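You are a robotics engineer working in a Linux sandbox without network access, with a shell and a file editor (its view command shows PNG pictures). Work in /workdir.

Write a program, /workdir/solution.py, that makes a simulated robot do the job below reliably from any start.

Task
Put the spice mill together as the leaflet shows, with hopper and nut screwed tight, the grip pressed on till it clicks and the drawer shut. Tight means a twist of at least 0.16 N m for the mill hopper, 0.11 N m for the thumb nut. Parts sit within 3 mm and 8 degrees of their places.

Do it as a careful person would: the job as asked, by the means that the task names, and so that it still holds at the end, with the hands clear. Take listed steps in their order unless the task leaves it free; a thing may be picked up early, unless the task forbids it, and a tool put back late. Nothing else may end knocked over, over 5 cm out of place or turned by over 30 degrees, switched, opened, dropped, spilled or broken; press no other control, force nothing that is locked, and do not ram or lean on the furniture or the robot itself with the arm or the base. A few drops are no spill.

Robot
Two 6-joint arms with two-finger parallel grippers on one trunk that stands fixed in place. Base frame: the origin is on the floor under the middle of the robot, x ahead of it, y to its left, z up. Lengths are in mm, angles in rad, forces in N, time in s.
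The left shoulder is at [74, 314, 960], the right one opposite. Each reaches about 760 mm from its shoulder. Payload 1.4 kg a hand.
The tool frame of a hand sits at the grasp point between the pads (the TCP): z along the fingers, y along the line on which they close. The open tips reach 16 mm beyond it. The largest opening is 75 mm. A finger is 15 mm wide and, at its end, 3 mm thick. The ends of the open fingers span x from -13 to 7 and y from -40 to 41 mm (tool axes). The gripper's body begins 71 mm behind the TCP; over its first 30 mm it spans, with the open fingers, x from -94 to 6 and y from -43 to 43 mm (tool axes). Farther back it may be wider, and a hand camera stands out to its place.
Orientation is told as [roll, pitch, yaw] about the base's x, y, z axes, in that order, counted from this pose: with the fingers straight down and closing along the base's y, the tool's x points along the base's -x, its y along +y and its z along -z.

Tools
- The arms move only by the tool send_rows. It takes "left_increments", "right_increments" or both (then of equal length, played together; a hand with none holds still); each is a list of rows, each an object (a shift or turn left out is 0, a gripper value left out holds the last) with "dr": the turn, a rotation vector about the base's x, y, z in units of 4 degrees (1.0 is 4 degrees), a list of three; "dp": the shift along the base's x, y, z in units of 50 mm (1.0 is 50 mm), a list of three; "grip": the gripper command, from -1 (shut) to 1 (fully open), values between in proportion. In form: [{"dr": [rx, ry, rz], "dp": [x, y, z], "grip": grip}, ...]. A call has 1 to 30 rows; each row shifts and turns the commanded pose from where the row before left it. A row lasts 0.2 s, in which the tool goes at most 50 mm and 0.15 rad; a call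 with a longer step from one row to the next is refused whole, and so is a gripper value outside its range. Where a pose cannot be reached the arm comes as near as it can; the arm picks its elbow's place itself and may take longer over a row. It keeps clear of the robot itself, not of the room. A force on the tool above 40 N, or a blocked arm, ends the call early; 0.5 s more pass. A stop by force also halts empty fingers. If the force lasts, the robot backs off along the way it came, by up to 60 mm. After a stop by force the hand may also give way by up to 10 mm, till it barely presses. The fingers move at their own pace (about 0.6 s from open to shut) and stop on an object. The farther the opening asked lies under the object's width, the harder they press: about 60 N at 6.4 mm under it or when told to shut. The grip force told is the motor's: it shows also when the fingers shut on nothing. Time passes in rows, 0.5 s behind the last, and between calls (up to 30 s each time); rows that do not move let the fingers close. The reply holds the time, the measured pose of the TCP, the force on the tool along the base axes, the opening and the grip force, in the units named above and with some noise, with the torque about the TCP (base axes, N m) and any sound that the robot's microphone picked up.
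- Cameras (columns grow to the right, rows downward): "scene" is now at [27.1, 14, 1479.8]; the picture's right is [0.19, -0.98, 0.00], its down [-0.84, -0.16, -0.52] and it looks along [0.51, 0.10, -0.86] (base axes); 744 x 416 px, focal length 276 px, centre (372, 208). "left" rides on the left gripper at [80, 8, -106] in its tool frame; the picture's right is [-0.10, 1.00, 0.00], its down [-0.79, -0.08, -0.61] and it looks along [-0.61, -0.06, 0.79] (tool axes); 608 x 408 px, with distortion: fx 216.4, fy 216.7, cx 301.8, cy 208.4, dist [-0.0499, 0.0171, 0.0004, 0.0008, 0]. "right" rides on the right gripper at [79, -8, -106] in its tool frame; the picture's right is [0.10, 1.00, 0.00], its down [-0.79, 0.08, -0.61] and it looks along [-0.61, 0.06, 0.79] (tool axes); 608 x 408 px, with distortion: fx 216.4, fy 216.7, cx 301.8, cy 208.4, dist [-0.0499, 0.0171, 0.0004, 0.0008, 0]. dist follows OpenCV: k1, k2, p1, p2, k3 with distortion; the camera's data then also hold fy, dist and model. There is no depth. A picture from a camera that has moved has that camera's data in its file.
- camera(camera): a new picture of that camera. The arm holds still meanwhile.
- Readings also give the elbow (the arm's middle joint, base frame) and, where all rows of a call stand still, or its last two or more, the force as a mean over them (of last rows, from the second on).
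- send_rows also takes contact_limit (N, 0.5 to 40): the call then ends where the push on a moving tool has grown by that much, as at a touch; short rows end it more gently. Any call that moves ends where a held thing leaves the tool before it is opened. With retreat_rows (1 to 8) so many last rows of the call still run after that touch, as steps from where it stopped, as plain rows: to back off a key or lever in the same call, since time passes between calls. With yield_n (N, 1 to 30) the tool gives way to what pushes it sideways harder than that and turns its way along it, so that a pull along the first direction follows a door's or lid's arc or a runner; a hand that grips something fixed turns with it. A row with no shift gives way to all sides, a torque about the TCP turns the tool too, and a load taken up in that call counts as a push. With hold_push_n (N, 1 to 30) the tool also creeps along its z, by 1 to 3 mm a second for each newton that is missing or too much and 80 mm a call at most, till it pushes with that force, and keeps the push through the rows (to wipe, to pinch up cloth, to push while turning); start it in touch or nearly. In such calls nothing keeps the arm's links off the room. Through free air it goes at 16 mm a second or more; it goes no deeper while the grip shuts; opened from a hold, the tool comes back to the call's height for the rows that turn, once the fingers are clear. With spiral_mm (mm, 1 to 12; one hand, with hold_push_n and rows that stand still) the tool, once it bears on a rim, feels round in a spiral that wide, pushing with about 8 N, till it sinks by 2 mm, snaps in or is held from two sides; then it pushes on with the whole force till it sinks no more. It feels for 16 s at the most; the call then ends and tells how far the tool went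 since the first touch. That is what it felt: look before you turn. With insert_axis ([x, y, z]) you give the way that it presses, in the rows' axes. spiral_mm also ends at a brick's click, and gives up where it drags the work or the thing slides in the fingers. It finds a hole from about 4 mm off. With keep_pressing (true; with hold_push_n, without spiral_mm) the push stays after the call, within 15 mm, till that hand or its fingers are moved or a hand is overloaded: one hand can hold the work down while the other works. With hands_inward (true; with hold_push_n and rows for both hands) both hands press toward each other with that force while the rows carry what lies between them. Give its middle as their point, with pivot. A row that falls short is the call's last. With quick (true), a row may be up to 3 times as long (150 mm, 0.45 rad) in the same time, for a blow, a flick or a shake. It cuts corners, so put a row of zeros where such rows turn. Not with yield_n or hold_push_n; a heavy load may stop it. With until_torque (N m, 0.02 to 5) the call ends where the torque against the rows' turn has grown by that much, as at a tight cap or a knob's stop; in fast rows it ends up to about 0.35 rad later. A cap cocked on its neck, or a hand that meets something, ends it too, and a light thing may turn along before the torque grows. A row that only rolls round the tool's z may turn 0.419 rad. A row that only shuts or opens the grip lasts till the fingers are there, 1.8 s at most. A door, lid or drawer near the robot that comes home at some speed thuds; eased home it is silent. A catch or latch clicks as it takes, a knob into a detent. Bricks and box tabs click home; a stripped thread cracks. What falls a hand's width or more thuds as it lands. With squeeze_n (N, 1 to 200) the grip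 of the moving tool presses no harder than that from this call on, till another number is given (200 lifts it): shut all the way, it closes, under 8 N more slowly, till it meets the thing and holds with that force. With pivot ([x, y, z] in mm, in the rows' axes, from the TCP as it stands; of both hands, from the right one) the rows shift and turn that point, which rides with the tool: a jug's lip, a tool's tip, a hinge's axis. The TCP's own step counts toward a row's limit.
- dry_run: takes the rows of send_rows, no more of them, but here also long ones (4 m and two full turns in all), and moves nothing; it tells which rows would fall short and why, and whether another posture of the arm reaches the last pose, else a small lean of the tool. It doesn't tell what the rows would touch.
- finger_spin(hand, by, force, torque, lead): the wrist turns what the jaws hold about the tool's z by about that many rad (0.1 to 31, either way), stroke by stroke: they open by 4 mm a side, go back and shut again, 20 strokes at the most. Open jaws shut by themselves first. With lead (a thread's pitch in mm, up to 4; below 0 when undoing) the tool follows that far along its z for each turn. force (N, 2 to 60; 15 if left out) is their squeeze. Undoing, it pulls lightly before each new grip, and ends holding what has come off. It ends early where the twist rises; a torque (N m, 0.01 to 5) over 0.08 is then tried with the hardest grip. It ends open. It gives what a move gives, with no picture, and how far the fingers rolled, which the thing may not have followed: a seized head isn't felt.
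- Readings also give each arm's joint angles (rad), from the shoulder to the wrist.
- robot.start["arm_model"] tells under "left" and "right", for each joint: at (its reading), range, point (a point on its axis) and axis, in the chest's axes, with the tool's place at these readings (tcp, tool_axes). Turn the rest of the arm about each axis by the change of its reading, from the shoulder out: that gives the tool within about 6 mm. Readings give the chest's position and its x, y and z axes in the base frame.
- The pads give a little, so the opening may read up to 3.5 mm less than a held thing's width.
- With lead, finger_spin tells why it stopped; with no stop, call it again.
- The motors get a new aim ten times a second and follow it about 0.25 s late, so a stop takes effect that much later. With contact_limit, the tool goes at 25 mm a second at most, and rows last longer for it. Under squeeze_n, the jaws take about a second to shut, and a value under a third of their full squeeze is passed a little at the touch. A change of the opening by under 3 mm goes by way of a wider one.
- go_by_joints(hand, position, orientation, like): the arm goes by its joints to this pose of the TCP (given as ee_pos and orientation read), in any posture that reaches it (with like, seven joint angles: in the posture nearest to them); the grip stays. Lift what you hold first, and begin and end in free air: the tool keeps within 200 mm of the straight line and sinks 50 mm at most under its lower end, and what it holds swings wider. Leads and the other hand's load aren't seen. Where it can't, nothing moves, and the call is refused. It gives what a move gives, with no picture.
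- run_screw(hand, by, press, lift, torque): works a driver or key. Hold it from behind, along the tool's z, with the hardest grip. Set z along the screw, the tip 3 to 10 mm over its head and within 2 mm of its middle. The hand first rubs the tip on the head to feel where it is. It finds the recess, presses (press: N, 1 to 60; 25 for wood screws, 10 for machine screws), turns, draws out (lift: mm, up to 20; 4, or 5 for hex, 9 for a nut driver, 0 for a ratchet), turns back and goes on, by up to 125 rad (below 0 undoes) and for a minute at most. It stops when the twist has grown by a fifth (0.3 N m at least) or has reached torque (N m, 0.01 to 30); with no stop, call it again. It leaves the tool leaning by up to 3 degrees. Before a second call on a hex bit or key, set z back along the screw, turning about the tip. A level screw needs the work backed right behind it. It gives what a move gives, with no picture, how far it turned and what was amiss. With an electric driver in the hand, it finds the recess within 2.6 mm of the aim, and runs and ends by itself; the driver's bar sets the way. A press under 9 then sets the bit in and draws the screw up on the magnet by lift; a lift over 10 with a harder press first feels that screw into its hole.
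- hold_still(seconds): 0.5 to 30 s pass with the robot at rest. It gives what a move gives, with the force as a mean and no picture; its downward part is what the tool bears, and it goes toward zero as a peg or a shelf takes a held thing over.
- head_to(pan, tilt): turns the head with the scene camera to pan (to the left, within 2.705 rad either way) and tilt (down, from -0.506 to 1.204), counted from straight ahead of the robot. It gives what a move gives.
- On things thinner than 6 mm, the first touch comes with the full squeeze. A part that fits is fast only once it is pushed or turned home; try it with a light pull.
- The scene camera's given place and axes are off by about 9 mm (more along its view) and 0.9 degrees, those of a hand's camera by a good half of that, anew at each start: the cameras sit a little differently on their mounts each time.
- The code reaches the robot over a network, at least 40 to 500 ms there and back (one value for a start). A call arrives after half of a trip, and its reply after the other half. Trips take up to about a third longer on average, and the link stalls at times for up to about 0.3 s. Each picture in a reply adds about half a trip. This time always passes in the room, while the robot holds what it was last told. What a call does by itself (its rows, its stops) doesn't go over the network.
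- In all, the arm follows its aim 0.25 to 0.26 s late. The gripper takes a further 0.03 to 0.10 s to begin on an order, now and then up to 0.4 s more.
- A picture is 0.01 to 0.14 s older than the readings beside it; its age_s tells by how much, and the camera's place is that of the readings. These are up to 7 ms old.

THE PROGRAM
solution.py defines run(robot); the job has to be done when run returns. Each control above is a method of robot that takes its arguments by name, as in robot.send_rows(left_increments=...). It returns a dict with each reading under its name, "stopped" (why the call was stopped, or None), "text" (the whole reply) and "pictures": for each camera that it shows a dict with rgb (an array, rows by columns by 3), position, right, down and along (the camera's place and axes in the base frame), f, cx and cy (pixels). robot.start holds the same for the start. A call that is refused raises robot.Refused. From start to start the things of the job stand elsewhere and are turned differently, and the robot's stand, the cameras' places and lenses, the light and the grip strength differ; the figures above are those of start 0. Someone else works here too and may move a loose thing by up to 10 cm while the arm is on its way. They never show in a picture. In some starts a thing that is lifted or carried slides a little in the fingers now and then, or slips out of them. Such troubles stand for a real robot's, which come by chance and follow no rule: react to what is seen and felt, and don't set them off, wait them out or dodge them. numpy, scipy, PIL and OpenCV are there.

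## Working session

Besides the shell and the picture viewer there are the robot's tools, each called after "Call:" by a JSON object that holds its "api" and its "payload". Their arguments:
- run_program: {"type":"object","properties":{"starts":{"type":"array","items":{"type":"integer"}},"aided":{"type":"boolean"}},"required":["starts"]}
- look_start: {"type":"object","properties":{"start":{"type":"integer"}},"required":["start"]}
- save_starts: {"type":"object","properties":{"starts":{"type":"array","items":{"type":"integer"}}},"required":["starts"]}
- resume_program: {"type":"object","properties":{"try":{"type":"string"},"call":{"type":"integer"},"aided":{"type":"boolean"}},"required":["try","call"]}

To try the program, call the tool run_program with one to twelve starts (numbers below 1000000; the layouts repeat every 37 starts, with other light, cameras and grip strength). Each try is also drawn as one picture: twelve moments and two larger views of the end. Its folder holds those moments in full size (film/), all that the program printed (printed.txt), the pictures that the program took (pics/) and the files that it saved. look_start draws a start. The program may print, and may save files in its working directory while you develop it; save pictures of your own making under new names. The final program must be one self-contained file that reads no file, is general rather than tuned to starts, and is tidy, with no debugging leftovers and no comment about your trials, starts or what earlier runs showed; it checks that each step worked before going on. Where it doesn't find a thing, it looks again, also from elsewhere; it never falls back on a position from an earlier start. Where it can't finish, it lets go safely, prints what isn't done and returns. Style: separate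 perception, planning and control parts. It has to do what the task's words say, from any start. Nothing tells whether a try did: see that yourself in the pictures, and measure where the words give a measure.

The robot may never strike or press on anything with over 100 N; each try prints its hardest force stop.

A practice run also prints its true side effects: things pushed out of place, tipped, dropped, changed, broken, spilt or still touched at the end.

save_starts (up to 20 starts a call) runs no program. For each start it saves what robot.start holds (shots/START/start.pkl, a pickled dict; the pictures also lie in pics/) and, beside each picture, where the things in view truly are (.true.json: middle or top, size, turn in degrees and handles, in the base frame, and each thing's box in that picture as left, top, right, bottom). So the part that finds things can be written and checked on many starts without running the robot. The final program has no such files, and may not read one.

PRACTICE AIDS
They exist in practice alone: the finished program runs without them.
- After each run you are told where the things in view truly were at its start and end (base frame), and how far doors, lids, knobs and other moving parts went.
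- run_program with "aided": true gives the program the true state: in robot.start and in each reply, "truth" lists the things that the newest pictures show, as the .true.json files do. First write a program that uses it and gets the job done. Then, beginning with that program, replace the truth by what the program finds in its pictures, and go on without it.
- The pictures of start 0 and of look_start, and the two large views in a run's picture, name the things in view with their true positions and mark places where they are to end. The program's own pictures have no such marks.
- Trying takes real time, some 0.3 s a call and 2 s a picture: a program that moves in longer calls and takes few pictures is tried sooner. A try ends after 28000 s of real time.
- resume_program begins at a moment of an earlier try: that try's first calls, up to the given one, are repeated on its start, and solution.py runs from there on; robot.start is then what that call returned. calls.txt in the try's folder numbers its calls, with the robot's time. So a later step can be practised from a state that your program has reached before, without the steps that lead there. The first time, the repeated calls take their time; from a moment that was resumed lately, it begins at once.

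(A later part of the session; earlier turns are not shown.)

```bash
cd /workdir; cat src/p4_planning.py
```

```text
# ======================================================================================
# Planning
# ======================================================================================

HOVER = 45.0
TURN_STEP = np.pi / 12
TURNS = np.arange(-12, 12) * TURN_STEP
EASY_PITCH = 0.55
REGRASP_COST = 3.0
NO_LOAD = np.zeros((0, 3))
CHANCE = np.random.default_rng(0)
# The robot's own stand: its plate, its mast, and the feet of the two arms.
STAND = Shape(box((-300, 176), (-480, 480), (0, 861), UNKNOWN),
              box((-300, 50), (-60, 60), (843, 1600), UNKNOWN),
              *(box((-20, 130), (y - 65, y + 65), (843, 1010), UNKNOWN) for y in (-300, 300)))
DRAWER_LANE = Shape(box((-60, 60), (-200, -52), (-20, 80), UNKNOWN))
# The drawer goes in with one corner first.  The middle of its rear end against the opening:
# how far in, how far aside and how far up it is, and the drawer's turn.
DRAWER_WAY = np.array([(-14, 4, -1, 0.17), (-1, 4, -1, 0.17), (1, -6, -1, 0.17), (4, -5, -1, 0.08),
                       (6, -4, -1, 0), (12, -2, -1, 0), (24, 0, 0, 0), (36, 0, 0, 0), (50, 0, 0, 0)])


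class World:
    """Where the things are: loose parts as fits, mounted ones as poses in the case's frame.
    `screwed` holds the angle by which each threaded part has been turned on."""

    def __init__(self):
        self.board = self.case = None
        self.loose, self.mounted, self.screwed = {}, {}, {}
        self.crank_turn = 0.0

    def things(self, *without, case=None):
        """Shapes and poses of all things but these; `case` moves the mill elsewhere."""
        case = self.case if case is None else case
        fixed = [] if self.board is None else [(LEAFLET, self.board),
                                               (BLOCK, self.board @ BLOCK_ON_BOARD)]
        fixed += [] if case is None or CASE in without else [(CASE, case)]
        placed = {part: fit.frame for part, fit in self.loose.items()}
        placed.update({part: case @ seat for part, seat in self.mounted.items()})
        return fixed + [(part.shape, frame) for part, frame in placed.items() if part not in without]

    def knows(self, part):
        return part in self.loose or part in self.mounted

    def mill(self):
        """The case with the parts that are fast in it as one shape, and what it is made of."""
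        parts = [part for part in (drawer, ring, hopper, cover, collar)
                 if part in self.mounted and norm(self.mounted[part][:3, 3] - part.seat[:3, 3]) < 1]
        return Shape(*CASE.solids, *(solid.placed(self.mounted[part]) for part in parts
                                     for solid in part.shape.solids)), [CASE] + parts

    def seat(self, part):
        return spun(self.crank_turn) @ part.seat if part in (crank, grip) else part.seat

    def droop(self, part):
        """How a part leans on its seat: the crank hangs down until the nut is tight."""
        return pose(rotation=about(1, CRANK_DROOP * (part is crank and nut not in self.mounted)))

    def on_thread(self, part):
        """The pose in the case's frame to which a part has been screwed down."""
        left = max(0.0, 1 - self.screwed[part] / part.thread.angle)
        return shifted(part.seat, left * part.thread.length * Z)

    def in_lane(self, shape, frames):
        points = apply(inv(self.case) @ frames, shape.skin(15))
        return (DRAWER_LANE.distance(points.reshape(-1, 3), 1) < 0).reshape(points.shape[:-1]).any(-1)


class Space:
    """The room that an arm has among the things and the balls that cover the other arm.
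    `whim` adds chance to the costs, so that a plan that has failed is not made again."""
    MARGIN = 22.0
    # The robot itself keeps the hand off its stand, and needs less room there than the balls take.
    STAND_RELIEF = 13.0

    def __init__(self, kin, board, things, other_arm, whim=0.0):
        self.kin, self.board, self.things, self.other_arm, self.whim = kin, board, things, other_arm, whim

    def clearances(self, q, gap, load=NO_LOAD):
        """For a stack of postures: how far arm and load are from the floor under them, and from all
        else, which includes the board's edge.  Balls far from the fingertips count as larger, as
        their place is less sure."""
        centres, radii = self.kin.balls(q, gap)
        tips = self.kin.forward(q)
        radii = radii + 0.035 * np.clip(norm(centres[0] - tips[0, :3, 3], axis=1) - 40, 0, 200)
        centres = np.concatenate([apply(tips, load), centres], 1)
        radii = np.r_[np.zeros(len(load)), radii]
        points, sizes = centres.reshape(-1, 3), np.tile(radii, len(q))

        def from_thing(shape, frame):
            gaps = shape.distance(apply(inv(frame), points), sizes + self.MARGIN) - sizes
            return gaps.reshape(len(q), -1)

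        from_stand = from_thing(STAND, np.eye(4))[:, :-5]
        from_stand[:, -len(HAND_BALLS):] += self.STAND_RELIEF
        free = from_stand.min(1)
        for thing in self.things:
            free = np.minimum(free, from_thing(*thing).min(1))
        others, other_radii = self.other_arm
        near = norm(tips[:, None, :3, 3] - others, axis=2).min(1) < 380
        if near.any():
            gaps = cdist(centres[near].reshape(-1, 3), others) - other_radii - 8
            free[near] = np.minimum(free[near], (gaps.min(1).reshape(-1, len(radii)) - radii).min(1))
        floor = (centres[..., 2] - radii - TABLE_TOP).min(1)
        if self.board is not None:
            from_board = from_thing(SLAB, self.board)
            beside = (abs(apply(inv(self.board), centres)[..., :2]) > SLAB.high[:2]).any(-1)
            floor = np.minimum(floor, from_board.min(1))
            free = np.minimum(free, np.where(beside, from_board, np.inf).min(1))
        return floor, np.minimum(free, self.MARGIN)

    def costs(self, frames, gap):
        """How awkward each tool pose is; infinite where it can't be taken."""
        q = self.kin.inverse(frames.reshape(-1, 4, 4))
        slack, costs = self.kin.slack(q), np.full(len(q), np.inf)
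        reached = np.flatnonzero(slack > 0.04)
        for batch in np.array_split(reached, len(reached) // 400 + 1) if len(reached) else ():
            floor, free = self.clearances(q[batch], gap)
            awkward = 3 * np.exp(-abs(free) / 3) + 2 * np.exp(-slack[batch] / 0.1) + 0.1 * q[batch, 5] ** 2
            costs[batch] = np.where((floor > -0.5) & (free > 1), awkward, np.inf)
        costs += self.whim * (CHANCE.random() + CHANCE.random(len(costs)) / 2)
        return costs.reshape(frames.shape[:-2])

    def route(self, start, goal, gap, load=NO_LOAD):
        """Postures that lead to the goal by straight moves of the joints, or None."""
        ends = np.array([start, goal])
        at_ends = np.minimum(*self.clearances(ends, gap, load)) - 1.5
        shares = np.linspace(0, 1, 31)[1:, None]

        def legs(a, b):
            """Length of each leg and how much too close it comes to anything."""
            q = (a[:, None] + shares * (b - a)[:, None]).reshape(-1, 6)
            free, away = np.minimum(*self.clearances(q, gap, load)), norm(q[:, None] - ends, axis=2)
            wanted, least = (np.minimum((at_ends + growth * away).min(1), most)
                             for growth, most in ((40, self.MARGIN - 1), (5, 9)))
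            lack = np.where(free < least, np.inf, np.maximum(wanted - free, 0))
            return norm((a - b) * JOINT_LEVERS, axis=-1) + 50 * lack.reshape(-1, len(shares)).max(1)

        direct = norm((start - goal) * JOINT_LEVERS)
        routes = [(legs(ends[:1], ends[1:])[0], [goal])]
        if routes[0][0] > direct + 50:
            stops = self.stops_between(ends, gap, load)
            there, onward = legs(ends[:1], stops), legs(stops, ends[1:])
            routes.append(((there + onward).min() + 50, [stops[(there + onward).argmin()], goal]))
            if min(cost for cost, _ in routes) > direct + 300:
                firsts, lasts = (np.argsort(costs + 2 * (1050 - self.kin.forward(stops)[:, 2, 3]).clip(0))[:12]
                                 for costs in (there, onward))
                a, b = np.array(list(itertools.product(firsts, lasts))).T
                costs = there[a] + legs(stops[a], stops[b]) + onward[b] + 100
                routes.append((costs.min(), [stops[a[costs.argmin()]], stops[b[costs.argmin()]], goal]))
        cost, postures = min(routes, key=lambda route: route[0])
        return postures if np.isfinite(cost) else None

    def stops_between(self, ends, gap, load):
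        """Postures in free air to go by: above both ends, and strewn along the way."""
        above = shifted(self.kin.forward(ends), np.array([25, 50, 80, 120, 170])[:, None, None] * Z)
        chance = np.random.default_rng(0)
        strewn = ends[0] + chance.uniform(-0.2, 1.2, (600, 1)).clip(0, 1) * (ends[1] - ends[0])
        strewn += chance.random((600, 1)) * chance.normal((0, -0.4, 0, 0, 0, 0), (0.2, 0.4, 0.4, 0.4, 0.3, 0.3),
                                                          (600, 6))
        above, strewn = (q[self.kin.slack(q) > 0.04] for q in (self.kin.inverse(above).reshape(-1, 6), strewn))
        return np.vstack([above, strewn[np.minimum(*self.clearances(strewn, gap, load)) > 15][:90]])

    def free_turn(self, frame, centre, gap):
        """The lowest and highest angle by which the tool can revolve about an upright line.  The
        elbow stays bent, as a stretched arm is hard to place."""
        angles, limits = np.radians(np.arange(4, 200, 4)), []
        least_bend = min(0.95, self.kin.inverse(frame)[2] - 0.35)
        for sign in (-1, 1):
            frames = revolved(frame, sign * angles, centre)
            free = np.isfinite(self.costs(frames, gap)) & (self.kin.inverse(frames)[:, 2] > least_bend)
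            limits.append(sign * np.r_[0, angles][np.argmin(np.r_[free, False])])
        return limits


def viewpoints(space, point, ranges):
    """Tool poses from which the hand's camera sees a point, with range, bearing and elevation."""
    options = np.array(list(itertools.product(ranges, np.arange(-1.2, 1.3, 0.3), (0.6, 0.85, 1.1),
                                              (-0.3, 0, 0.3), (-0.2, 0, 0.2))))
    reach, bearing, elevation, aside, roll = options.T
    yaw = bearing + heading(point - space.kin.base)
    eyes = point + reach[:, None] * np.c_[-np.cos(yaw) * np.cos(elevation),
                                          -np.sin(yaw) * np.cos(elevation), np.sin(elevation)]
    frames = tool(eyes, yaw + aside, np.pi / 2 - elevation - 0.25, roll) @ pose(-space.kin.mount[:3, 3])
    easy = space.costs(frames, 75) < 0.9
    return frames[easy], options[easy]


def lookout(space, point, reach, bearing):
    """The viewpoint nearest to this range and bearing, and how far off that it is."""
    frames, options = viewpoints(space, point, (reach, reach + 50, reach + 100))
    offness = norm((options - [reach, bearing, 1.0, 0, 0]) / [150, 1, 0.5, 0.6, 0.4], axis=1)
    for index in np.argsort(offness):
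        eye = apply(frames[index], space.kin.mount[:3, 3])
        line = eye + np.linspace(0, 0.75, 30)[:, None] * (point - eye)
        if all(shape.distance(apply(inv(frame), line), 20).min() > 15
               for shape, frame in space.things if shape in (CASE, LEAFLET)):
            return offness[index], frames[index]
    return np.inf, None


def calibration_views(space, point, count):
    """Viewpoints that together tell most about the errors of the arm's joints."""
    frames, options = viewpoints(space, point, (230, 290, 350))
    q, slopes = space.kin.inverse(frames), []
    for nudge in np.diag(Kinematics.SPREAD[:7]):
        offsets = nudge[:6] + nudge[6] * np.sin(q[:, 1:2]) * np.eye(6)[1]
        motion = space.kin.forward(q + offsets) @ np.linalg.inv(frames)
        slopes.append(np.c_[apply(motion, point[None])[:, 0] - point,
                            Rotation.from_matrix(motion[:, :3, :3]).as_rotvec() / 0.005])
    slopes += [np.tile(row, (len(q), 1)) for row in np.diag([10, 10, 0, 0, 0, 4])[[0, 1, 5]]]
    slopes = np.stack(slopes, -1)
    gains = slopes.swapaxes(1, 2) @ slopes
    chosen = [norm((options - [290, 0, 0.85, 0, 0]) / [200, 1, 1, 1, 1], axis=1).argmin()]
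    while len(chosen) < count:
        chosen.append(np.linalg.slogdet(np.eye(10) + gains[chosen].sum(0) + gains)[1].argmax())
    return frames[chosen[:1] + sorted(chosen[1:], key=lambda index: q[index, 5])]


@dataclass(eq=False)
class Grasp:
    """The tool's pose in a part's frame, and how far the fingers open for it."""
    hold: Hold
    pitch: float
    gap: float
    frame: np.ndarray


@dataclass
class Move:
    """One arm takes a part from one pose to another; `mounts` if that is its way into the mill."""
    part: Part
    arm: str
    grasp: Grasp
    start: np.ndarray
    end: np.ndarray
    mounts: bool
    cost: float


def grasps_of(part, spare, holds=None):
    found = []
    for hold in holds or part.holds:
        gap = min(75.0, hold.width + 2 * spare)
        balls = hand_balls(gap)
        for spin, pitch in itertools.product(hold.spins, TURNS):
            frame = tool(hold.point, spin, pitch) @ pose(-hold.depth * Z)
            if (part.shape.distance(apply(frame, balls[:, :3]), 60) > balls[:, 3] + 2).all():
                found.append(Grasp(hold, pitch, gap, frame))
    return found


def variants(part, frames):
    """All poses that are the same for this part, along a new last axis of the stack."""
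    return frames[..., None, :, :] @ spun(TURNS if part.is_round else np.zeros(1))


def pick_costs(space, grasps, frames, lifts, slant):
    """For each grasp and each pose of a lying part: how awkward it is to take or leave it so."""
    costs = np.full((len(grasps),) + frames.shape[:-2], np.inf)
    for row, grasp in zip(costs, grasps):
        tools = frames @ grasp.frame
        pitch = np.arctan2(-tools[..., 2, 0], -tools[..., 2, 2])
        usable = (pitch > -0.75) & (pitch < 1.1) & (abs(tools[..., 2, 1]) < slant)
        for lift in lifts:
            cost = space.costs(shifted(tools[usable], lift * Z), grasp.gap)
            row[usable] = cost if lift == lifts[0] else np.maximum(row[usable], cost)
            usable &= np.isfinite(row)
        row += 0.7 * abs(pitch - EASY_PITCH) + 1.5 * abs(tools[..., 2, 1]) + grasp.hold.cost
    return costs


def run_lengths(free):
    """For each entry on a circle of turns: how many free ones lie in a row with it."""
    rolled = [[np.roll(free, way * k, -1) for k in range(free.shape[-1])] for way in (-1, 1)]
    return np.maximum(np.cumprod(rolled, 1).sum((0, 1)) - 1, 0)


def drawer_way(case, side):
    depth, aside, up, turn = DRAWER_WAY.T
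    rear = pose(np.c_[-side * aside, depth - 52, drawer.seat[2, 3] + up], about(2, side * turn))
    return case @ rear @ pose(-DRAWER.high[1] * Y)


def drawer_side(case, kin):
    """The drawer is first turned toward the line from the shoulder."""
    return np.sign(wrap(heading(case[:3, 3] - kin.base) - heading(case[:3, 1]), np.pi) + 1e-6)


def mount_costs(space, world, part, grasps):
    """For each grasp: how awkward it is to mount the part with it, and the part's pose for that."""
    if part is drawer:
        way = drawer_way(world.case, drawer_side(world.case, space.kin))
        ends, ways = way[:1], np.array([[shifted(way[0], HOVER * Z), way[0], way[4], way[6]]])
    else:
        seat = world.case @ world.seat(part)
        ends = seat @ spun(TURNS)
        ways = shifted(ends[:, None], np.array([0, part.entry / 2, part.entry + 30])[:, None] * Z)
    costs = np.array([space.costs(ways @ grasp.frame, grasp.gap).max(1) if abs(grasp.pitch) < 1.4
                      else np.full(len(ways), np.inf) for grasp in grasps])
    if part.thread or part is crank:
        room = run_lengths(np.isfinite(costs))
        costs += np.where(room > 3, 16 / np.maximum(room, 1), np.inf)
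    if part is crank:
        costs[:, TURNS != 0] = np.inf
    if part is grip:
        costs += 0.8 * abs(np.sin(TURNS))
    if part is drawer:
        costs += [[0.8 * np.isinf(space.costs(way[7:] @ grasp.frame, grasp.gap)).sum()] for grasp in grasps]
    costs += np.array([[1.2 * abs(grasp.pitch - EASY_PITCH) + 3 * (grasp.pitch > 1.1)
                        + grasp.hold.cost * (1 + grasp.hold.cost)] for grasp in grasps])
    return costs.min(1), ends[costs.argmin(1)]


def rest_poses(world, part, rolls, avoid=()):
    """Poses on free spots of the board in which a part can be put down."""
    spots = apply(world.board, np.mgrid[-135:140:45, -280:290:40, 0:1].reshape(3, -1).T)
    rotations = np.concatenate([about(2, np.zeros(1) if part.is_round and roll in (0, HEAD) else TURNS)
                                @ about(0, roll) for roll in rolls])
    shape = part.shape
    offsets = -(rotations @ shape.middle) * [1, 1, 0]
    offsets[:, 2] = -(rotations[:, 2] @ shape.corners.T).min(1)
    frames = pose(spots[:, None] + offsets, rotations).reshape(-1, 4, 4)
    points = apply(frames, shape.skin(15))
    free = (abs(apply(inv(world.board), points)[..., :2]) < BOARD.high[:2] - 12).all((1, 2))
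    for other, frame in world.things(part) + list(avoid):
        gaps = other.distance(apply(inv(frame), points[free].reshape(-1, 3)), 30)
        free[free] = gaps.reshape(-1, points.shape[1]).min(1) > 24
    if part is not drawer and drawer not in world.mounted:
        free &= ~world.in_lane(shape, frames)
    frames = frames[free]
    return frames[np.random.default_rng(0).permutation(len(frames))[:500]]


def canonical(part, frame):
    """A round part's pose, spun so that its x is level."""
    return frame @ spun(np.arctan2(-frame[2, 0], frame[2, 1])) if part.is_round else frame


def plan_move(spaces, world, part, lift, mount_spaces=None, avoid=(), spare=9.0):
    """The first move on the easiest way to mount a part, putting it down in between if need be.
    Without `mount_spaces` the part is only to be set aside, clear of `avoid`."""
    grasps = grasps_of(part, spare)
    starts = variants(part, canonical(part, world.loose[part].frame))
    picks = {arm: pick_costs(space, grasps, starts, (0, 15, lift), 0.75) for arm, space in spaces.items()}
    goals = {arm: mount_costs(space, world, part, grasps) for arm, space in (mount_spaces or {}).items()}

    def best(onward, mounts):
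        moves = []
        for arm, (costs, ends) in onward.items():
            totals = picks[arm].min(1) + costs
            index = totals.argmin()
            moves.append(Move(part, arm, grasps[index], starts[picks[arm][index].argmin()],
                              ends[index], mounts, totals[index]))
        return moves

    moves = best(goals, True)
    if min((move.cost for move in moves), default=np.inf) > REGRASP_COST + 2.5:
        rolls = [] if part is spindle else [0]
        tilt = angle_between(starts[0, :3, 2], Z)
        rolls += [part.rolls[0]] * int(tilt > 1) + [SIDE + 0.2] * int(tilt > 2.2)
        rests = variants(part, rest_poses(world, part, rolls, avoid)) if rolls else []
        if len(rests):
            moves += best(via_rests(spaces, grasps, rests, goals, starts[0]), False)
    move = min(moves, key=lambda move: move.cost, default=None)
    return move if move and np.isfinite(move.cost) else None


def via_rests(spaces, grasps, rests, goals, start):
    """For each arm and grasp: the cost of going on by way of a rest, and the part's pose there."""
    tables = {arm: pick_costs(space, grasps, rests, (0, HOVER), 0.1) for arm, space in spaces.items()}
    least = {arm: table.min(2) for arm, table in tables.items()}
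    toll = REGRASP_COST + norm(rests[:, 0, :3, 3] - start[:3, 3], axis=1) / 600
    to_go = {arm: goals[arm][0] if arm in goals else np.full(len(grasps), np.inf) for arm in spaces}
    onward = toll if goals else toll + np.abs(rests[:, 0, 2, 2] - 1)
    for _ in range(3 if goals else 0):
        onward = toll + np.min([(least[arm] + to_go[arm][:, None]).min(0) for arm in spaces], axis=0)
        to_go = {arm: np.minimum(to_go[arm], (least[arm] + onward).min(1)) for arm in spaces}
    found = {}
    for arm, table in tables.items():
        totals = (table + onward[:, None]).reshape(len(grasps), -1)
        found[arm] = totals.min(1), rests.reshape(-1, 4, 4)[totals.argmin(1)]
    return found


def knob_pushes():
    """Ways to set the shut fingers against the end of the drawer's knob."""
    hold, balls = Hold((0, -29, 22.6), 0, 6, cost=2.5), hand_balls(0)
    for spin, pitch in itertools.product(TURNS[::2], TURNS[12:17]):
        for frame in shifted(tool(hold.point, spin, pitch) @ pose(-hold.depth * Z), -np.arange(12)[:, None] * Y):
            if (DRAWER.distance(apply(frame, balls[:, :3]), 60) > balls[:, 3]).all():
                yield Grasp(hold, pitch, 0, frame)
                break


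def plan_shutting(spaces, case, out):
    """The arm and the grasp that best push the drawer in from this far out, and how far out that
    leaves it.  While it would droop, it is better held."""
    outs = np.linspace(out, 0, 9)
    frames = case @ shifted(drawer.seat, -outs[:, None] * Y)
    frames = np.concatenate([shifted(frames[:1], HOVER * Z), frames])
    grasps = grasps_of(drawer, 8, KNOB + drawer.holds[:1]) + list(knob_pushes())
    best = (np.inf, None, None, None)
    for (arm, space), grasp in itertools.product(spaces.items(), grasps):
        costs = np.maximum.accumulate(space.costs(frames @ grasp.frame, grasp.gap))[3:]
        costs += 0.7 * abs(grasp.pitch - EASY_PITCH) + grasp.hold.cost + 4 * (outs[2:] > 0) + outs[2:] / 10
        costs += 20 * (out > 55 and not grasp.gap)
        best = min(best, (costs.min(), arm, grasp, outs[2:][costs.argmin()]), key=lambda option: option[0])
    return best[1:]


def plan_steadying(spaces, crank_frame, turner=None):
    """Which arm turns the nut, and the tool pose with which the other one straddles the end of
    the crank meanwhile.  Also gives the number of turn steps that this leaves to the first."""
    best = (0, None, None, None)
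    seat = crank_frame @ inv(crank.seat) @ nut.seat @ spun(TURNS)
    turning = np.array([seat @ grasp.frame for grasp in grasps_of(nut, 6) if 0.5 < grasp.pitch < 1.1])
    for (name, space), (helper, helper_space) in itertools.permutations(spaces.items()):
        for turn, pitch in itertools.product(TURNS[9:16], (0.6, 0.9, 1.2)) if helper != turner else ():
            frame = crank_frame @ tool([CRANK_REACH, 0, 5], np.pi + turn, pitch) @ pose(-6 * Z)
            cost = helper_space.costs(np.array([frame, frame @ pose(-HOVER * Z)]), 36).max()
            if np.isfinite(cost):
                balls = helper_space.kin.balls(helper_space.kin.inverse(frame), 24)
                beside = Space(space.kin, space.board, space.things, balls)
                room = run_lengths(np.isfinite(beside.costs(turning, 36))).max()
                best = max(best, (room - cost - abs(turn), name, frame, beside), key=lambda option: option[0])
    return best


def plan_crank_turn(spaces, world):
    """The crank's direction: as on the leaflet, or the nearest in which the arms can work."""
    ratings = {}
    for turn in sorted(TURNS[::2], key=abs):
        trial = copy.copy(world)
        trial.crank_turn = turn
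        frame = world.case @ trial.seat(crank)
        mount = min(mount_costs(space, trial, crank, grasps_of(crank, 9))[0].min() for space in spaces.values())
        beside = {arm: Space(space.kin, space.board, space.things + [(CRANK, frame)], space.other_arm)
                  for arm, space in spaces.items()}
        ratings[turn] = min(plan_steadying(beside, frame)[0] - 7, 4 - mount) if mount < np.inf else -np.inf
        if ratings[turn] > 0:
            break
    return max(ratings, key=ratings.get)


def crank_way(world):
    """The angle that takes the crank to the leaflet's direction; from far off, by the robot's side."""
    ways = -world.crank_turn + 2 * np.pi * np.array([-1, 0, 1])
    halfway = world.case @ spun(-ways / 2) @ grip.seat
    return ways[(abs(ways) + halfway[:, 0, 3] / 100).argmin()]


def plan_swing(spaces, world):
    """The arm and the grasp on the mounted grip that take the crank farthest along its way."""
    angles = np.linspace(0, crank_way(world), 17)
    frames = world.case @ spun(angles) @ world.seat(grip)
    frames = variants(grip, np.concatenate([shifted(frames[:1], HOVER * Z), frames]))
    best = (0, None, None)
    for (arm, space), grasp in itertools.product(spaces.items(), grasps_of(grip, 9)):
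        if 0.2 < grasp.pitch < 1.1:
            costs = np.maximum.accumulate(space.costs(frames @ grasp.frame, grasp.gap))[2:]
            gains = abs(angles[1:, None]) + 1.5 - costs - abs(grasp.pitch - EASY_PITCH)
            turned = replace(grasp, frame=spun(TURNS[gains.max(0).argmax()]) @ grasp.frame)
            best = max(best, (gains.max(), arm, turned), key=lambda option: option[0])
    return best[1:]
```

```bash
cd /workdir; cat src/p2_models.py
```

```text
# ======================================================================================
# Models of the things and of the robot
# ======================================================================================

TABLE_TOP, BOARD_TOP = 740.0, 752.0
UNKNOWN, CREAM, SLATE, BLACK, REDWOOD, BEECH, BRASS, RED, IRON, STEEL = range(10)

BOARD = Shape(box((-170, 170), (-320, 320), (-0.1, 0), CREAM))
SLAB = Shape(box((-170, 170), (-320, 320), (-40, 0), CREAM))
# Lowest and highest x and y of the part of the table that things can lie on, from the board.
TABLE = np.array([[-210.0, -475.0], [240.0, 560.0]])
BLOCK = Shape(box((-22.2, 22.2), (-22.2, 22.2), (0, 14), BEECH))
BLOCK_ON_BOARD, BLOCK_FLOOR = pose([90, 160, 0]), 6.0
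LEAFLET = Shape(Hull([[x + 0.25 * z, y, z] for x in (200, 400) for y in (-250, 250)
                      for z in (-12, 280)], UNKNOWN))

# The case stands on its origin, under the mill's axis; the drawer goes in along its y.
CASE_TOP = Shape(box((-58, 58), (-58, 58), (66.5, 76.2), REDWOOD))
CASE = Shape(box((-69.6, 69.6), (-74.6, 64.6), (0.8, 12.1), BLACK),
             box((-52, -29.4), (-52, 52), (12.1, 66.5), REDWOOD),
             box((29.4, 52), (-52, 52), (12.1, 66.5), REDWOOD),
             box((-29.4, 29.4), (-52, 52), (52, 66.5), REDWOOD),
             box((-29.4, 29.4), (39, 52), (12.1, 52), REDWOOD),
             *CASE_TOP.solids,
             Lathe([(3.4, 76.2), (24.75, 76.2), (24.75, 88), (21.75, 88), (21.75, 76.5),
                    (3.4, 76.5)], BLACK))
DRAWER = Shape(box((-28.2, -24.2), (0, 88), (0, 38.5), BEECH),
               box((24.2, 28.2), (0, 88), (0, 38.5), BEECH),
               box((-24.2, 24.2), (0, 4), (0, 38.5), BEECH),
               box((-24.2, 24.2), (84, 88), (0, 38.5), BEECH),
               box((-24.2, 24.2), (4, 84), (0, 4), BEECH),
               box((-29, 29), (-8, 0), (0, 44), REDWOOD),
               Lathe([(0, 0), (4, 0), (4, 8), (9, 11), (9, 17), (6, 21), (0, 21)], BRASS,
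                     pose([0, -8, 22.6], about(0, np.pi / 2))))
RING = Shape(Lathe([(14.2, 0), (21, 0), (21, 24), (17.4, 24)], IRON))
SPINDLE = Shape(Lathe([(0, 0), (3, 0), (3, 8), (14, 8), (14, 11.8), (7.1, 27.7), (5.08, 27.7),
                       (5.08, 88.3), (3.7, 88.3), (3.7, 102), (2.9, 102), (2.9, 113), (0, 113)],
                      STEEL))
HOPPER = Shape(Lathe([(25, 0), (29, 0), (29, 50), (26, 50), (26, 31), (18, 25), (18, 11.5),
                      (25, 11.5)], BRASS))
COVER = Shape(Lathe([(5.5, 0), (25, 0), (25, 4), (29, 4), (29, 7.7), (10.65, 10.2), (10.65, 21),
                     (5.5, 21)], BLACK))
COLLAR = Shape(Lathe([(5.45, 0), (14.7, 0), (14.7, 10.8), (5.45, 10.8)], RED))
CRANK_REACH, CRANK_DROOP = 70.0, 0.09
CRANK = Shape(Lathe([(4, 0), (11, 0), (11, 14), (4, 14)], BLACK),
              box((9, 62), (-5.6, 5.6), (0.8, 9.3), BLACK),
              Lathe([(0, 0.3), (10, 0.3), (10, 10.2), (0, 10.2)], BLACK, pose(CRANK_REACH * X)),
              Lathe([(0, 10.2), (3.9, 10.2), (3.9, 27.5), (0, 27.5)], STEEL, pose(CRANK_REACH * X)))
NUT = Shape(Lathe([(3.5, 0), (12, 0), (12, 13.3), (9.2, 18.5), (0, 21.3), (0, 10), (3.5, 10)], BRASS))
GRIP = Shape(Lathe([(4, 0), (8.9, 0), (8.9, 20), (14, 24), (14, 34), (8.3, 39), (0, 39), (0, 18),
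                    (4, 18)], BEECH))


@dataclass(eq=False)
class Hold:
    """A way to pinch a part: the point between the pads, and how far beyond the TCP it lies."""
    point: tuple
    width: float
    depth: float
    spins: tuple = (0.0,)
    cost: float = 0.0


@dataclass(eq=False)
class Thread:
    """A right-hand thread, the twist (N m) that it is tightened to, and in what steps (rad)."""
    length: float
    lead: float
    twist: float
    step: float

    @property
    def angle(self):
        return 2 * np.pi * self.length / self.lead


@dataclass(eq=False)
class Part:
    """A loose part.  `seat` is its place in the case's frame, and from `entry` above that on it
    is guided; let go of within `leeway` of it, it drops into place.  `rolls` are the turns about
    its x in which it can also lie.  `clear` is the score from which a find of it is believed."""
    name: str
    shape: Shape
    seat: np.ndarray
    entry: float
    holds: tuple
    rolls: tuple
    is_round: bool = True
    thread: Thread = None
    leeway: float = 2.8
    clear: float = 0.55


ALONG, ACROSS = (0.0, np.pi), (np.pi / 2, -np.pi / 2)
SIDE, HEAD = np.pi / 2, np.pi
drawer = Part("drawer", DRAWER, pose([0, -52, 12.3]), 80,
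              (Hold((0, 10, 26), 56.4, 6, ACROSS), Hold((0, 28, 26), 56.4, 6, ACROSS, 0.3),
               Hold((0, 48, 26), 56.4, 6, ACROSS, 0.4), Hold((0, 72, 26), 56.4, 6, ACROSS, 1.0),
               Hold((0, -2, 38), 12, 11, ALONG, 2.0), Hold((0, 86, 30), 4, 8, ALONG, 2.5)),
              (SIDE, -SIDE, HEAD), False)
ring = Part("ring burr", RING, pose(76.3 * Z), 12,
            (Hold((0, 0, 20), 42, 11), Hold((0, 0, 12), 42, 10, cost=0.8)), (SIDE, HEAD), leeway=6.5)
spindle = Part("spindle", SPINDLE, pose(68.3 * Z), 32,
               (Hold((0, 0, 70), 10.2, 4), Hold((0, 0, 50), 10.2, 10, cost=0.8)), (1.68,),
               leeway=4.5, clear=0.48)
hopper = Part("hopper", HOPPER, pose(77 * Z), 104, (Hold((0, 0, 38), 58, 4),), (SIDE, HEAD),
              thread=Thread(5, 2.5, 0.36, 0.028))
cover = Part("cover", COVER, pose(122.5 * Z), 59,
             (Hold((0, 0, 18), 21.3, 11), Hold((0, 0, 6.5), 58, 11, cost=2.0)), (2.5,))
collar = Part("collar", COLLAR, pose(143.3 * Z), 38, (Hold((0, 0, 8), 29.4, 11),), (SIDE,), leeway=7)
crank = Part("crank", CRANK, pose(156.3 * Z), 25,
             (Hold((24, 0, 8), 11.2, 11, ALONG), Hold((42, 0, 8), 11.2, 11, ALONG, 0.4),
              Hold((0, 0, 9), 20.4, 11, tuple(np.radians([-157.5, -22.5, 22.5, 157.5])), 0.6),
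              Hold((CRANK_REACH, 0, 20), 7.8, 11, ACROSS, 1.8)),
             (-2.2, 2.2, -SIDE, SIDE), False, leeway=4, clear=0.51)
nut = Part("thumb nut", NUT, pose(170 * Z), 12, (Hold((0, 0, 10), 23.2, 11),), (SIDE, HEAD),
           thread=Thread(6.35, 1.0, 0.23, 0.07))
grip = Part("grip", GRIP, pose([CRANK_REACH, 0, 164]), 20, (Hold((0, 0, 29), 28, 7),), (1.36, HEAD))
KNOB = tuple(Hold((0, -24, 22.6), 18, 11, tuple(np.add(ACROSS, skew)), 2 * abs(skew))
             for skew in (0, -0.3, 0.3))
PARTS = (drawer, ring, spindle, hopper, cover, collar, crank, nut, grip)

# A finger's outline at five heights: z, x of its front, x of its back, inner face, thickness.
FINGER = [(16, 5.7, -4.3, 0, 3), (6, 5.7, -13.5, -0.2, 4.55), (-16, 7.9, -32.3, 0.8, 7.4),
          (-44, 6.3, -58.2, 2.7, 21.1), (-60, 6, -94, 2.7, 24)]
# Balls (x, y, z, radius) that cover one finger, from its inner face, and the rest of the hand.
FINGER_BALLS = np.array([
    (-2.5, 1.5, 14, 2), (4, 1.5, 14, 2), (-11, 2, 6, 2.5), (-4, 2, 6, 2.5), (3.5, 2, 6, 2.5),
    (-20, 3, -5, 3), (-8, 3, -5, 3), (4, 3, -5, 3), (-29, 4, -16, 4), (-12, 4, -16, 4),
    (4, 4, -16, 4), (-41, 6, -30, 5), (-20, 7, -30, 6), (0, 8, -30, 7), (-54, 7, -44, 6),
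    (-28, 10, -44, 9), (-4, 12, -44, 11), (-86, 6, -60, 10), (-60, 10, -60, 12),
    (-32, 12, -60, 14), (-8, 14, -60, 14)])
HAND_BALLS = np.array(
    [(x, y, -92, 23) for x in (-72, -44, -16) for y in (-22, 22)]
    + [(-44, 0, -125, 42), (-44, 0, -166, 42), (25, 0, -125, 18), (55, 0, -128, 18)]
    + [(x, y, z, 16) for x, z in ((79, -121), (94, -109)) for y in (-15, 15)])


@functools.cache
def fingers(gap, levels=4, spare=0):
    """Both fingers in the tool frame, optionally grown by a spare margin."""
    solids = []
    for side in (-1, 1):
        outlines = [[(x, side * (gap / 2 + y), z + spare)
                     for x, y in ((front + spare, inner - spare), (back - spare, inner - spare),
                                  (front + spare, thick + spare), (back - spare, 3 + spare))]
                    for z, front, back, inner, thick in FINGER[:levels]]
        solids += [Hull(a + b, BLACK) for a, b in zip(outlines, outlines[1:])]
    return Shape(*solids)


@functools.cache
def hand_shape(gap):
    """All that the hand may hide from its own camera."""
    return Shape(*fingers(gap, 5, 0.7).solids, box((-96, 8), (-55, 55), (-170, -58), BLACK))


def hand_balls(gap):
    finger = FINGER_BALLS + [0, gap / 2, 0, 0]
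    return np.vstack([finger, finger * [1, -1, 1, 1], HAND_BALLS])


DOWN = np.diag([-1.0, 1, -1])
SHOULDER, UPPER_ARM, FOREARM, WRIST_LINK = 20.0, 264.0, np.array([245.0, 0, 60]), 74.0
WRIST_TO_TCP = np.array([44, 0, 166.27])
JOINT_LOW = np.array([-2.5, -1.536, 0.5, -1.536, -1.536, -2.059])
JOINT_HIGH = np.array([2.5, 2.059, 3.054, 1.536, 1.536, 2.059])
JOINT_LEVERS = np.array([450, 450, 350, 240, 170, 100])


def tool(position, yaw=0.0, pitch=0.0, roll=0.0):
    """Tool poses; with pitch the fingers lean from straight down toward the heading yaw."""
    return pose(position, about(2, yaw) @ about(1, -np.asarray(pitch)) @ about(0, roll) @ DOWN)


class Kinematics:
    """One arm as it is read, and the errors by which it truly lies elsewhere."""

    # Spread of the errors: six joint offsets, the shoulder's sag, and a shift of the whole arm.
    SPREAD = np.array([0.012, 0.012, 0.015, 0.04, 0.035, 0.045, 0.007, 8, 8, 8])

    def __init__(self, given_base, given_mount):
        self.given_base, self.given_mount = given_base, given_mount
        self.mount, self.errors = given_mount, np.zeros(len(self.SPREAD))

    @property
    def base(self):
        return self.given_base + self.errors[7:]

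    def chain(self, q):
        """Tool poses and the places of elbow and wrist motor, for stacks of joint angles."""
        pan, shoulder, elbow, bend, tilt, roll = np.moveaxis(q, -1, 0)
        plane = about(2, pan)
        at_elbow = self.base + plane @ X * SHOULDER + plane @ about(1, shoulder) @ Z * UPPER_ARM
        at_motor = at_elbow + plane @ about(1, shoulder + elbow - np.pi / 2) @ FOREARM
        link = plane @ about(1, shoulder + elbow + bend - np.pi)
        rotation = link @ about(0, tilt) @ about(2, roll) @ DOWN
        position = at_motor - link @ Z * WRIST_LINK + rotation @ WRIST_TO_TCP
        return pose(position, rotation), at_elbow, at_motor

    def forward(self, q):
        return self.chain(q)[0]

    def inverse(self, frames):
        """Joint angles for stacks of tool poses; NaN where the arm is too short."""
        rotation = frames[..., :3, :3]
        wrist = frames[..., :3, 3] - rotation @ WRIST_TO_TCP - self.base
        pan = np.arctan2(wrist[..., 1], wrist[..., 0])
        rest = about(2, -pan) @ rotation @ DOWN
        lean = np.arctan2(rest[..., 0, 2], rest[..., 2, 2])
        tilt = -np.arcsin(np.clip(rest[..., 1, 2], -1, 1))
        roll = np.arctan2(rest[..., 1, 0], rest[..., 1, 1])
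        out = np.hypot(wrist[..., 0], wrist[..., 1]) + WRIST_LINK * np.sin(lean) - SHOULDER
        up = wrist[..., 2] + WRIST_LINK * np.cos(lean)
        fore = norm(FOREARM)
        with np.errstate(invalid="ignore"):
            fold = np.arccos((out ** 2 + up ** 2 - UPPER_ARM ** 2 - fore ** 2) / (2 * UPPER_ARM * fore))
        shoulder = np.arctan2(out, up) - np.arctan2(fore * np.sin(fold), UPPER_ARM + fore * np.cos(fold))
        elbow = fold + np.arctan2(FOREARM[2], FOREARM[0])
        return np.stack([pan, shoulder, elbow, lean + np.pi - shoulder - elbow, tilt, roll], -1)

    def deviation(self, q):
        return self.errors[:6] + self.errors[6] * np.sin(q[..., 1:2]) * np.eye(6)[1]

    def true_pose(self, read):
        q = self.inverse(shifted(read, self.errors[7:]))
        return self.forward(q + self.deviation(q))

    def aim_for(self, true):
        """The pose to command so that the tool truly comes to this one."""
        q = self.inverse(true)
        return shifted(self.forward(q - self.deviation(q)), -self.errors[7:])

    def slack(self, q):
        """How far true joint angles are from the nearest limit; negative beyond it."""
        read = q - self.deviation(q)
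        slack = np.minimum(np.minimum(read - JOINT_LOW, JOINT_HIGH - read).min(-1), q[..., 2] - 0.45)
        return np.nan_to_num(slack, nan=-1.0)

    def balls(self, q, gap):
        """Centres and radii of the balls that cover hand and forearm."""
        frames, elbow, motor = self.chain(q)
        hand = hand_balls(gap)
        arm = np.stack([elbow + share * (motor - elbow) for share in (0, 0.3, 0.55, 0.8, 1)], -2)
        return np.concatenate([apply(frames, hand[:, :3]), arm], -2), np.r_[hand[:, 3], [48] * 5]
```

```bash
cd /workdir; grep -v '^[23]' runs/036_start265/log.txt | cut -c3-200 | sed -n '/crank/,$p' | tail -n +1 | awk 'NR<200' | grep -n -A40 'MOVE crank' | head -80; ls runs/036_start265 | head -100
```

```text
57: 504s c217 #39 MOVE crank right mount hold (24, 0, 8) pitch 45>45 gap 29 cost 3.1 to [511.  68. 908.]
58- 513s c220 #40 close crank 0.66 (0.80) at [ 522. -127.  766.] tilt 0 |true err [-7.8 -1.9 -0.1] tilt 0 dyaw -1.2
59- 521s c224 #40 picked gap 10.8 miss [0.6 0.4 0.2]
60- 530s c229 #41 held 0.60 [-1.4  0.3 -0.8] [ 0.   0.3 -0.5]; wide 0.60 [-1.3  0.2 -0.8] [ 0.1  0.3 -0.7] |true err [1.7 0.6 3.1] tilt 1 dyaw -1.6 own tilt 0.7
61- 530s c229 #41 mill 0.75 [2.1 1.8 2.2] [-0.15  0.04 -0.12]
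62- 535s c232 #41   lower (0, 0): 24.7 F [2.5, 1.3, 2.9]
63- 535s c233 #42 held 0.59 [ 0.6 -0.3 -0.1] [-0.   0.4  0.2]; wide 0.60 [ 0.5 -0.2 -0.4] [-0.1  0.9  0.4] |true err [ 2.  -0.9  1.3] tilt 1 dyaw -1.7 own tilt 1.2
64- 535s c233 #42 mill 0.75 [2.1 1.2 1.3] [-0.16  0.07 -0.25]
65- 535s c233 #42   seen at [ 2.4  4.6 25.3]
66- 542s c237 #42   lower (0, 0): 25.4 F [3.4, 2.2, 2.6]
67- 542s c238 #43 held 0.59 [-0.3 -0.1 -0.2] [-0.1 -0.3  0. ]; wide 0.59 [-0.1 -0.1 -0.4] [-0.1 -0.1  0. ] |true err [ 2.6 -2.6  1.2] tilt 1 dyaw -1.0 own tilt 1.1
68- 542s c238 #43 mill 0.75 [ 3.3 -0.5  0.9] [-0.14  0.06 -0.51]
69- 542s c238 #43   seen at [ 0.9  3.6 25.7]
70- 550s c243 #43   lower (-2.2, 0): 11.8 F [1.2, -0.5, 6.2]
71- 552s c244 #43   square 0.14: 34.4
72- 557s c245 #43   square -0.90: 7.0
73- 560s c246 #43   square 0.00: 3.4
74- 564s c250 #44 mill 0.73 [ 1.2 -1.4  1.4] [-0.1  -0.23 -0.56]
75- 564s c250 #44 VERIFY crank 0.19 off [ 0.2 -3.4 10.6] tilt 5.7 |true foot -1.0 (seat 156.3) tilt 90
76- 564s c250 #44 crank seen 0.15 (0.38) turn 8.8 pin [ 68.9  10.5 149.5] |true -66
77- 571s c253 #45 mill 0.76 [ 0.2 -0.4  2. ] [-0.21  0.1  -0.62]
78- 571s c253 #45 VERIFY crank 0.11 off [-0.  -0.6  3.6] tilt 9.1 |true foot -1.0 (seat 156.3) tilt 90
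79- 571s c253 #45 SETBACK the crank is not on its seat
80- 585s c258 #47 mill 0.77 [-0.1  0.1  0.8] [0.03 0.01 0.05]
81- 585s c258 #47 on mill? crank 0.11 [-1.3 -1.   6.5]
82- 589s c260 #48 find crank 0.57 (0.76) at [597. -20. 763.] tilt 89 |true err [ 0.6 -3.   1. ] tilt 90 dyaw 0.5
83- 589s c260 #48 MOVE grip right ASIDE hold (0, 0, 29) pitch 30>30 gap 46 cost 3.1 to [ 504. -212.  752.]
84- 607s c264 #49 close grip 0.85 (0.77) at [ 502. -222.  771.] tilt 0 |true err [-9.6 -2.4  0.1] tilt 0
85- 614s c268 #49 picked gap 26.2 miss [-0.1  0.3  0. ]
86- 618s c271 #50 held 0.84 [ 0.7  0.3 -0.2] [-0.1  0.5 -0. ]; wide 0.84 [ 0.6  0.3 -0.2] [-0.2  0.6 -2.3] |true err [-7.6 -0.8 -1.2] tilt 0 own tilt 0.3
87- 630s c277 #51 MOVE grip right ASIDE hold (0, 0, 29) pitch 30>30 gap 46 cost 3.0 to [ 504. -212.  752.]
88- 644s c280 #52 close grip 0.05 (0.13) at [ 503. -212.  771.] tilt 0 |true err [-71.4 -20.6   0.4] tilt 0
89- 644s c280 #52 RIVAL grip 0.86 (0.80) at [ 566. -194.  770.] tilt 0 |true err [-8.5 -2.7 -0.6] tilt 0
90- 649s c282 #53 MOVE grip right ASIDE hold (0, 0, 29) pitch 30>30 gap 46 cost 3.1 to [ 549. -212.  752.]
91- 663s c284 #54 close grip 0.83 (0.74) at [ 566. -195.  770.] tilt 0 |true err [-8.6 -3.2 -0.7] tilt 0
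92- 671s c289 #54 picked gap 26.2 miss [ 1.5 -2.4  0.1]
93- 674s c292 #55 held 0.85 [-0.9  0.6 -1.3] [ 0.1  0.7 -0. ]; wide 0.85 [-0.2  0.8 -1.7] [-0.3  1.1  0.2] |true err [-7.2 -4.9 -0.7] tilt 1 own tilt 1.2
94- 686s c298 #56 MOVE grip right ASIDE hold (0, 0, 29) pitch 30>30 gap 46 cost 3.0 to [ 549. -212.  752.]
95- 698s c301 #57 close grip 0.84 (0.75) at [ 549. -212.  771.] tilt 0 |true err [-8.8 -3.  -0.3] tilt 0
96- 706s c305 #57 picked gap 26.5 miss [-0.3 -0.  -0.3]
97- 709s c308 #58 held 0.83 [ 0.   0.7 -0.3] [ 0.1  0.3 -0. ]; wide 0.84 [ 0.2  0.6 -0.4] [0.8 0.5 0. ] |true err [-7.5 -4.7 -0.7] tilt 0 own tilt 0.1
calls.pkl
calls.txt
film
film.png
log.txt
pics
printed.txt
solution.py
view_000.pkl
view_001.pkl
view_002.pkl
view_003.pkl
view_004.pkl
view_005.pkl
view_006.pkl
view_007.pkl
view_008.pkl
view_009.pkl
view_010.pkl
view_011.pkl
view_012.pkl
view_013.pkl
view_014.pkl
view_015.pkl
view_016.pkl
view_017.pkl
view_018.pkl
view_019.pkl
view_020.pkl
view_021.pkl
view_022.pkl
view_023.pkl
view_024.pkl
view_025.pkl
view_026.pkl
view_027.pkl
view_028.pkl
view_029.pkl
view_030.pkl
view_031.pkl
view_032.pkl
view_033.pkl
view_034.pkl
view_035.pkl
view_036.pkl
view_037.pkl
view_038.pkl
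view_039.pkl
view_040.pkl
view_041.pkl
view_042.pkl
view_043.pkl
view_044.pkl
view_045.pkl
view_046.pkl
view_047.pkl
view_048.pkl
view_049.pkl
view_050.pkl
view_051.pkl
view_052.pkl
view_053.pkl
view_054.pkl
view_055.pkl
view_056.pkl
view_057.pkl
view_058.pkl
view_059.pkl
view_060.pkl
view_061.pkl
view_062.pkl
view_063.pkl
view_064.pkl
view_065.pkl
view_066.pkl
view_067.pkl
view_068.pkl
view_069.pkl
view_070.pkl
view_071.pkl
view_072.pkl
view_073.pkl
view_074.pkl
view_075.pkl
view_076.pkl
view_077.pkl
view_078.pkl
view_079.pkl
view_080.pkl
view_081.pkl
view_082.pkl
view_083.pkl
view_084.pkl
view_085.pkl
view_086.pkl
view_087.pkl
view_088.pkl
view_089.pkl
view_090.pkl
view_091.pkl
```

```bash
cd /workdir/dev; cat cl.py rp.py; python3 cl.py 036_start265 right 232 252
```

```text
"""cl.py run arm c0 c1 : calls"""
from lib import *
import pickle,sys
np.set_printoptions(precision=1,suppress=True,linewidth=200)
def calls(run):
    o=[]
    with open(f'/workdir/runs/{run}/calls.pkl','rb') as f:
        while True:
            try: o.append(pickle.load(f))
            except EOFError: return o
if __name__=='__main__':
    run,h,a,b=sys.argv[1:5];k=Kinematics(np.array([60.,300*SIDES[h],960]),np.eye(4))
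    for c in calls(run):
        if int(a)<=c['c']<=int(b):
            d=c[h];s=step_between(d['cmd'],d['pose'],d['cmd'][:3,3])
            print(c['c'],'%.0f'%c['t'],d['pose'][:3,3],'q',np.degrees(k.inverse(d['pose'])).round().astype(int),'off',s[:3],np.degrees(s[3:]),'F',d['F'],'Mz',d['M'][2],'gap',d['gap'],(d['part'] or '')[:4])
"""offline replay of view_NNN.pkl"""
from lib import *
import lib,pickle,glob,os,time
from sv import tile
from data import draw,label,NAMES
np.set_printoptions(precision=2,suppress=True,linewidth=170)
BY={p.name:p for p in PARTS}
def rundir(run): return glob.glob(f'/workdir/runs/{run}*')[0] if '_' not in run else f'/workdir/runs/{run}'
def get(run,i):
    d=pickle.load(open(f'{rundir(run)}/view_{i:03d}.pkl','rb'))
    v=View(d['pic']);v.frame=d['frame'];v.balls=d['balls']
    if d['cam']!='scene': v.own_hand=[(hand_shape(round(d['gap'])),inv(d['arms'][d['cam']]['mount']))]
    W=World();W.board,W.case,W.crank_turn=d['board'],d['case'],d['turn']
    W.loose={BY[n]:Fit(f[0],floor=f[1],play=f[2]) for n,f in d['loose'].items()};W.mounted={BY[n]:f for n,f in d['mounted'].items()}
    v.balance(W.board,d['white'])
    return v,W,d
def held(d):
    return [(BY[a['part']].shape,a['pose']@inv(a['grasp'])) for a in d['arms'].values() if a['part']]
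if __name__=='__main__':
    import sys
    # rp.py out cols size mode run:idx,...   mode: full | mill | raw
    out,cols,size,mode=sys.argv[1],int(sys.argv[2]),int(sys.argv[3]),sys.argv[4];ims=[]
    for a in sys.argv[5:]:
        run,idx=a.split(':')
        for t in idx.split(','):
            for i in range(int(t.split('-')[0]),int(t.split('-')[-1])+1):
                v,W,d=get(run,i)
                th=[t for t in W.things() if t[0] is not LEAFLET]+held(d)
                if mode=='raw': im=draw(v,[],size,False)
                elif mode=='full': im=draw(v,th,size,False)
                elif mode=='mill': im=draw(v,[(CASE,W.case)]+[(p.shape,W.case@f) for p,f in W.mounted.items()]+held(d),size)
                elif mode=='held': im=draw(v,held(d),size,pad=25)
                else: im=draw(v,[(BY[mode].shape,W.loose[BY[mode]].frame)],size,pad=30)
                ims.append(label(im,f'{run} {i} {d["cam"]}'))
    tile(ims,cols,out)
232 535 [508.4  55.2 966. ] q [31 48 49 50 38 50] off [2.  1.3 4.8] [ 0.7 -0.3 -0.2] F [2.5, 1.3, 2.9] Mz 0.0 gap 10.8 cran
234 538 [507.7  55.7 971.7] q [31 48 46 52 38 50] off [-0.  -1.1 -2.9] [-0.4  0.2 -0.1] F [-3.3, -1.0, -1.2] Mz -0.02 gap 10.8 cran
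235 539 [505.3  51.1 966.8] q [30 48 47 53 38 49] off [-0.3  1.4 -7.4] [-0.3  0.5  0.2] F [3.7, 3.1, 0.2] Mz 0.03 gap 10.8 cran
236 540 [506.5  51.3 969.5] q [30 48 48 52 38 49] off [-1.   1.2 -6.8] [-0.3  0.6  0.1] F [1.2, 0.4, 0.5] Mz 0.01 gap 10.8 cran
237 542 [507.9  52.8 966. ] q [30 47 50 49 38 49] off [0.2 2.6 4. ] [ 0.3 -0.1  0.3] F [3.4, 2.2, 2.6] Mz -0.03 gap 10.8 cran
239 545 [507.6  53.6 974.4] q [31 48 46 53 38 49] off [-1.4  1.7 -1.6] [-0.3  0.5  0.2] F [1.3, 0.0, 0.4] Mz 0.0 gap 10.8 cran
240 546 [507.   47.6 966.7] q [30 48 47 53 38 49] off [-1.5  1.3 -9.4] [-0.7  1.   0. ] F [1.6, 0.5, -0.5] Mz 0.01 gap 10.8 cran
241 547 [506.4  47.1 970.7] q [30 47 48 52 38 49] off [-1.7  0.2 -7.7] [-0.7  0.9 -0.2] F [2.5, 0.6, -0.1] Mz -0.04 gap 10.8 cran
242 548 [508.   47.7 954.7] q [30 47 52 49 38 49] off [-1.1  0.4 -8.5] [-0.7  0.9 -0.2] F [0.6, 0.9, -0.1] Mz 0.05 gap 10.8 cran
243 550 [507.3  49.9 951.3] q [30 46 55 45 40 49] off [-2.5  2.3  8.7] [1.2 0.7 0.5] F [1.2, -0.5, 6.2] Mz 0.05 gap 10.8 cran
244 552 [521.8  53.4 973.4] q [29 55 34 60 43 60] off [ 8.  6. 24.] [ 2.9 -3.6  0.3] F [-5.4, -1.8, 0.6] Mz 0.0 gap 10.8 cran
245 557 [487.1  58.2 952. ] q [40 30 86 12 -2 -3] off [ 5.  -4.7 -6.3] [-0.8  0.1 -0.6] F [4.2, 2.7, 0.2] Mz 0.0 gap 10.8 cran
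246 560 [517.2  49.3 944.2] q [30 47 56 42 37 49] off [7.5 1.7 0.3] [ 0.4 -1.9 -0.6] F [-2.6, -1.4, -2.2] Mz -0.08 gap 10.8 cran
247 561 [516.5  51.2 940.5] q [30 47 57 42 37 49] off [10.   2.5  3.7] [ 0.6 -2.7 -0.5] F [2.9, 2.4, 1.0] Mz -0.07 gap 10.8 cran
248 562 [518.9  50.8 941.7] q [30 47 56 42 37 50] off [ 2.  -0.2  0. ] [-0.2 -0.2 -0.1] F [-0.2, -0.2, 0.5] Mz 0.03 gap 24.8 
250 564 [521.3  49.4 980.5] q [30 48 46 51 38 50] off [1.9 0.1 4.2] [ 0.3 -0.8 -0. ] F [-5.5, -2.5, -2.3] Mz -0.03 gap 24.8 
251 568 [520.3  50.1 976.6] q [30 49 45 51 38 50] off [0.9 0.8 0.3] [ 0.  -0.2  0.1] F [-0.2, -0.1, 0.0] Mz -0.02 gap 75.1 
252 571 [ 462.    22.6 1022.6] q [39 22 78 33  0 -2] off [ 1.2 -0.9 -4. ] [-0.3  0.4  0.1] F [2.3, 2.3, 0.5] Mz 0.02 gap 75.1 
```

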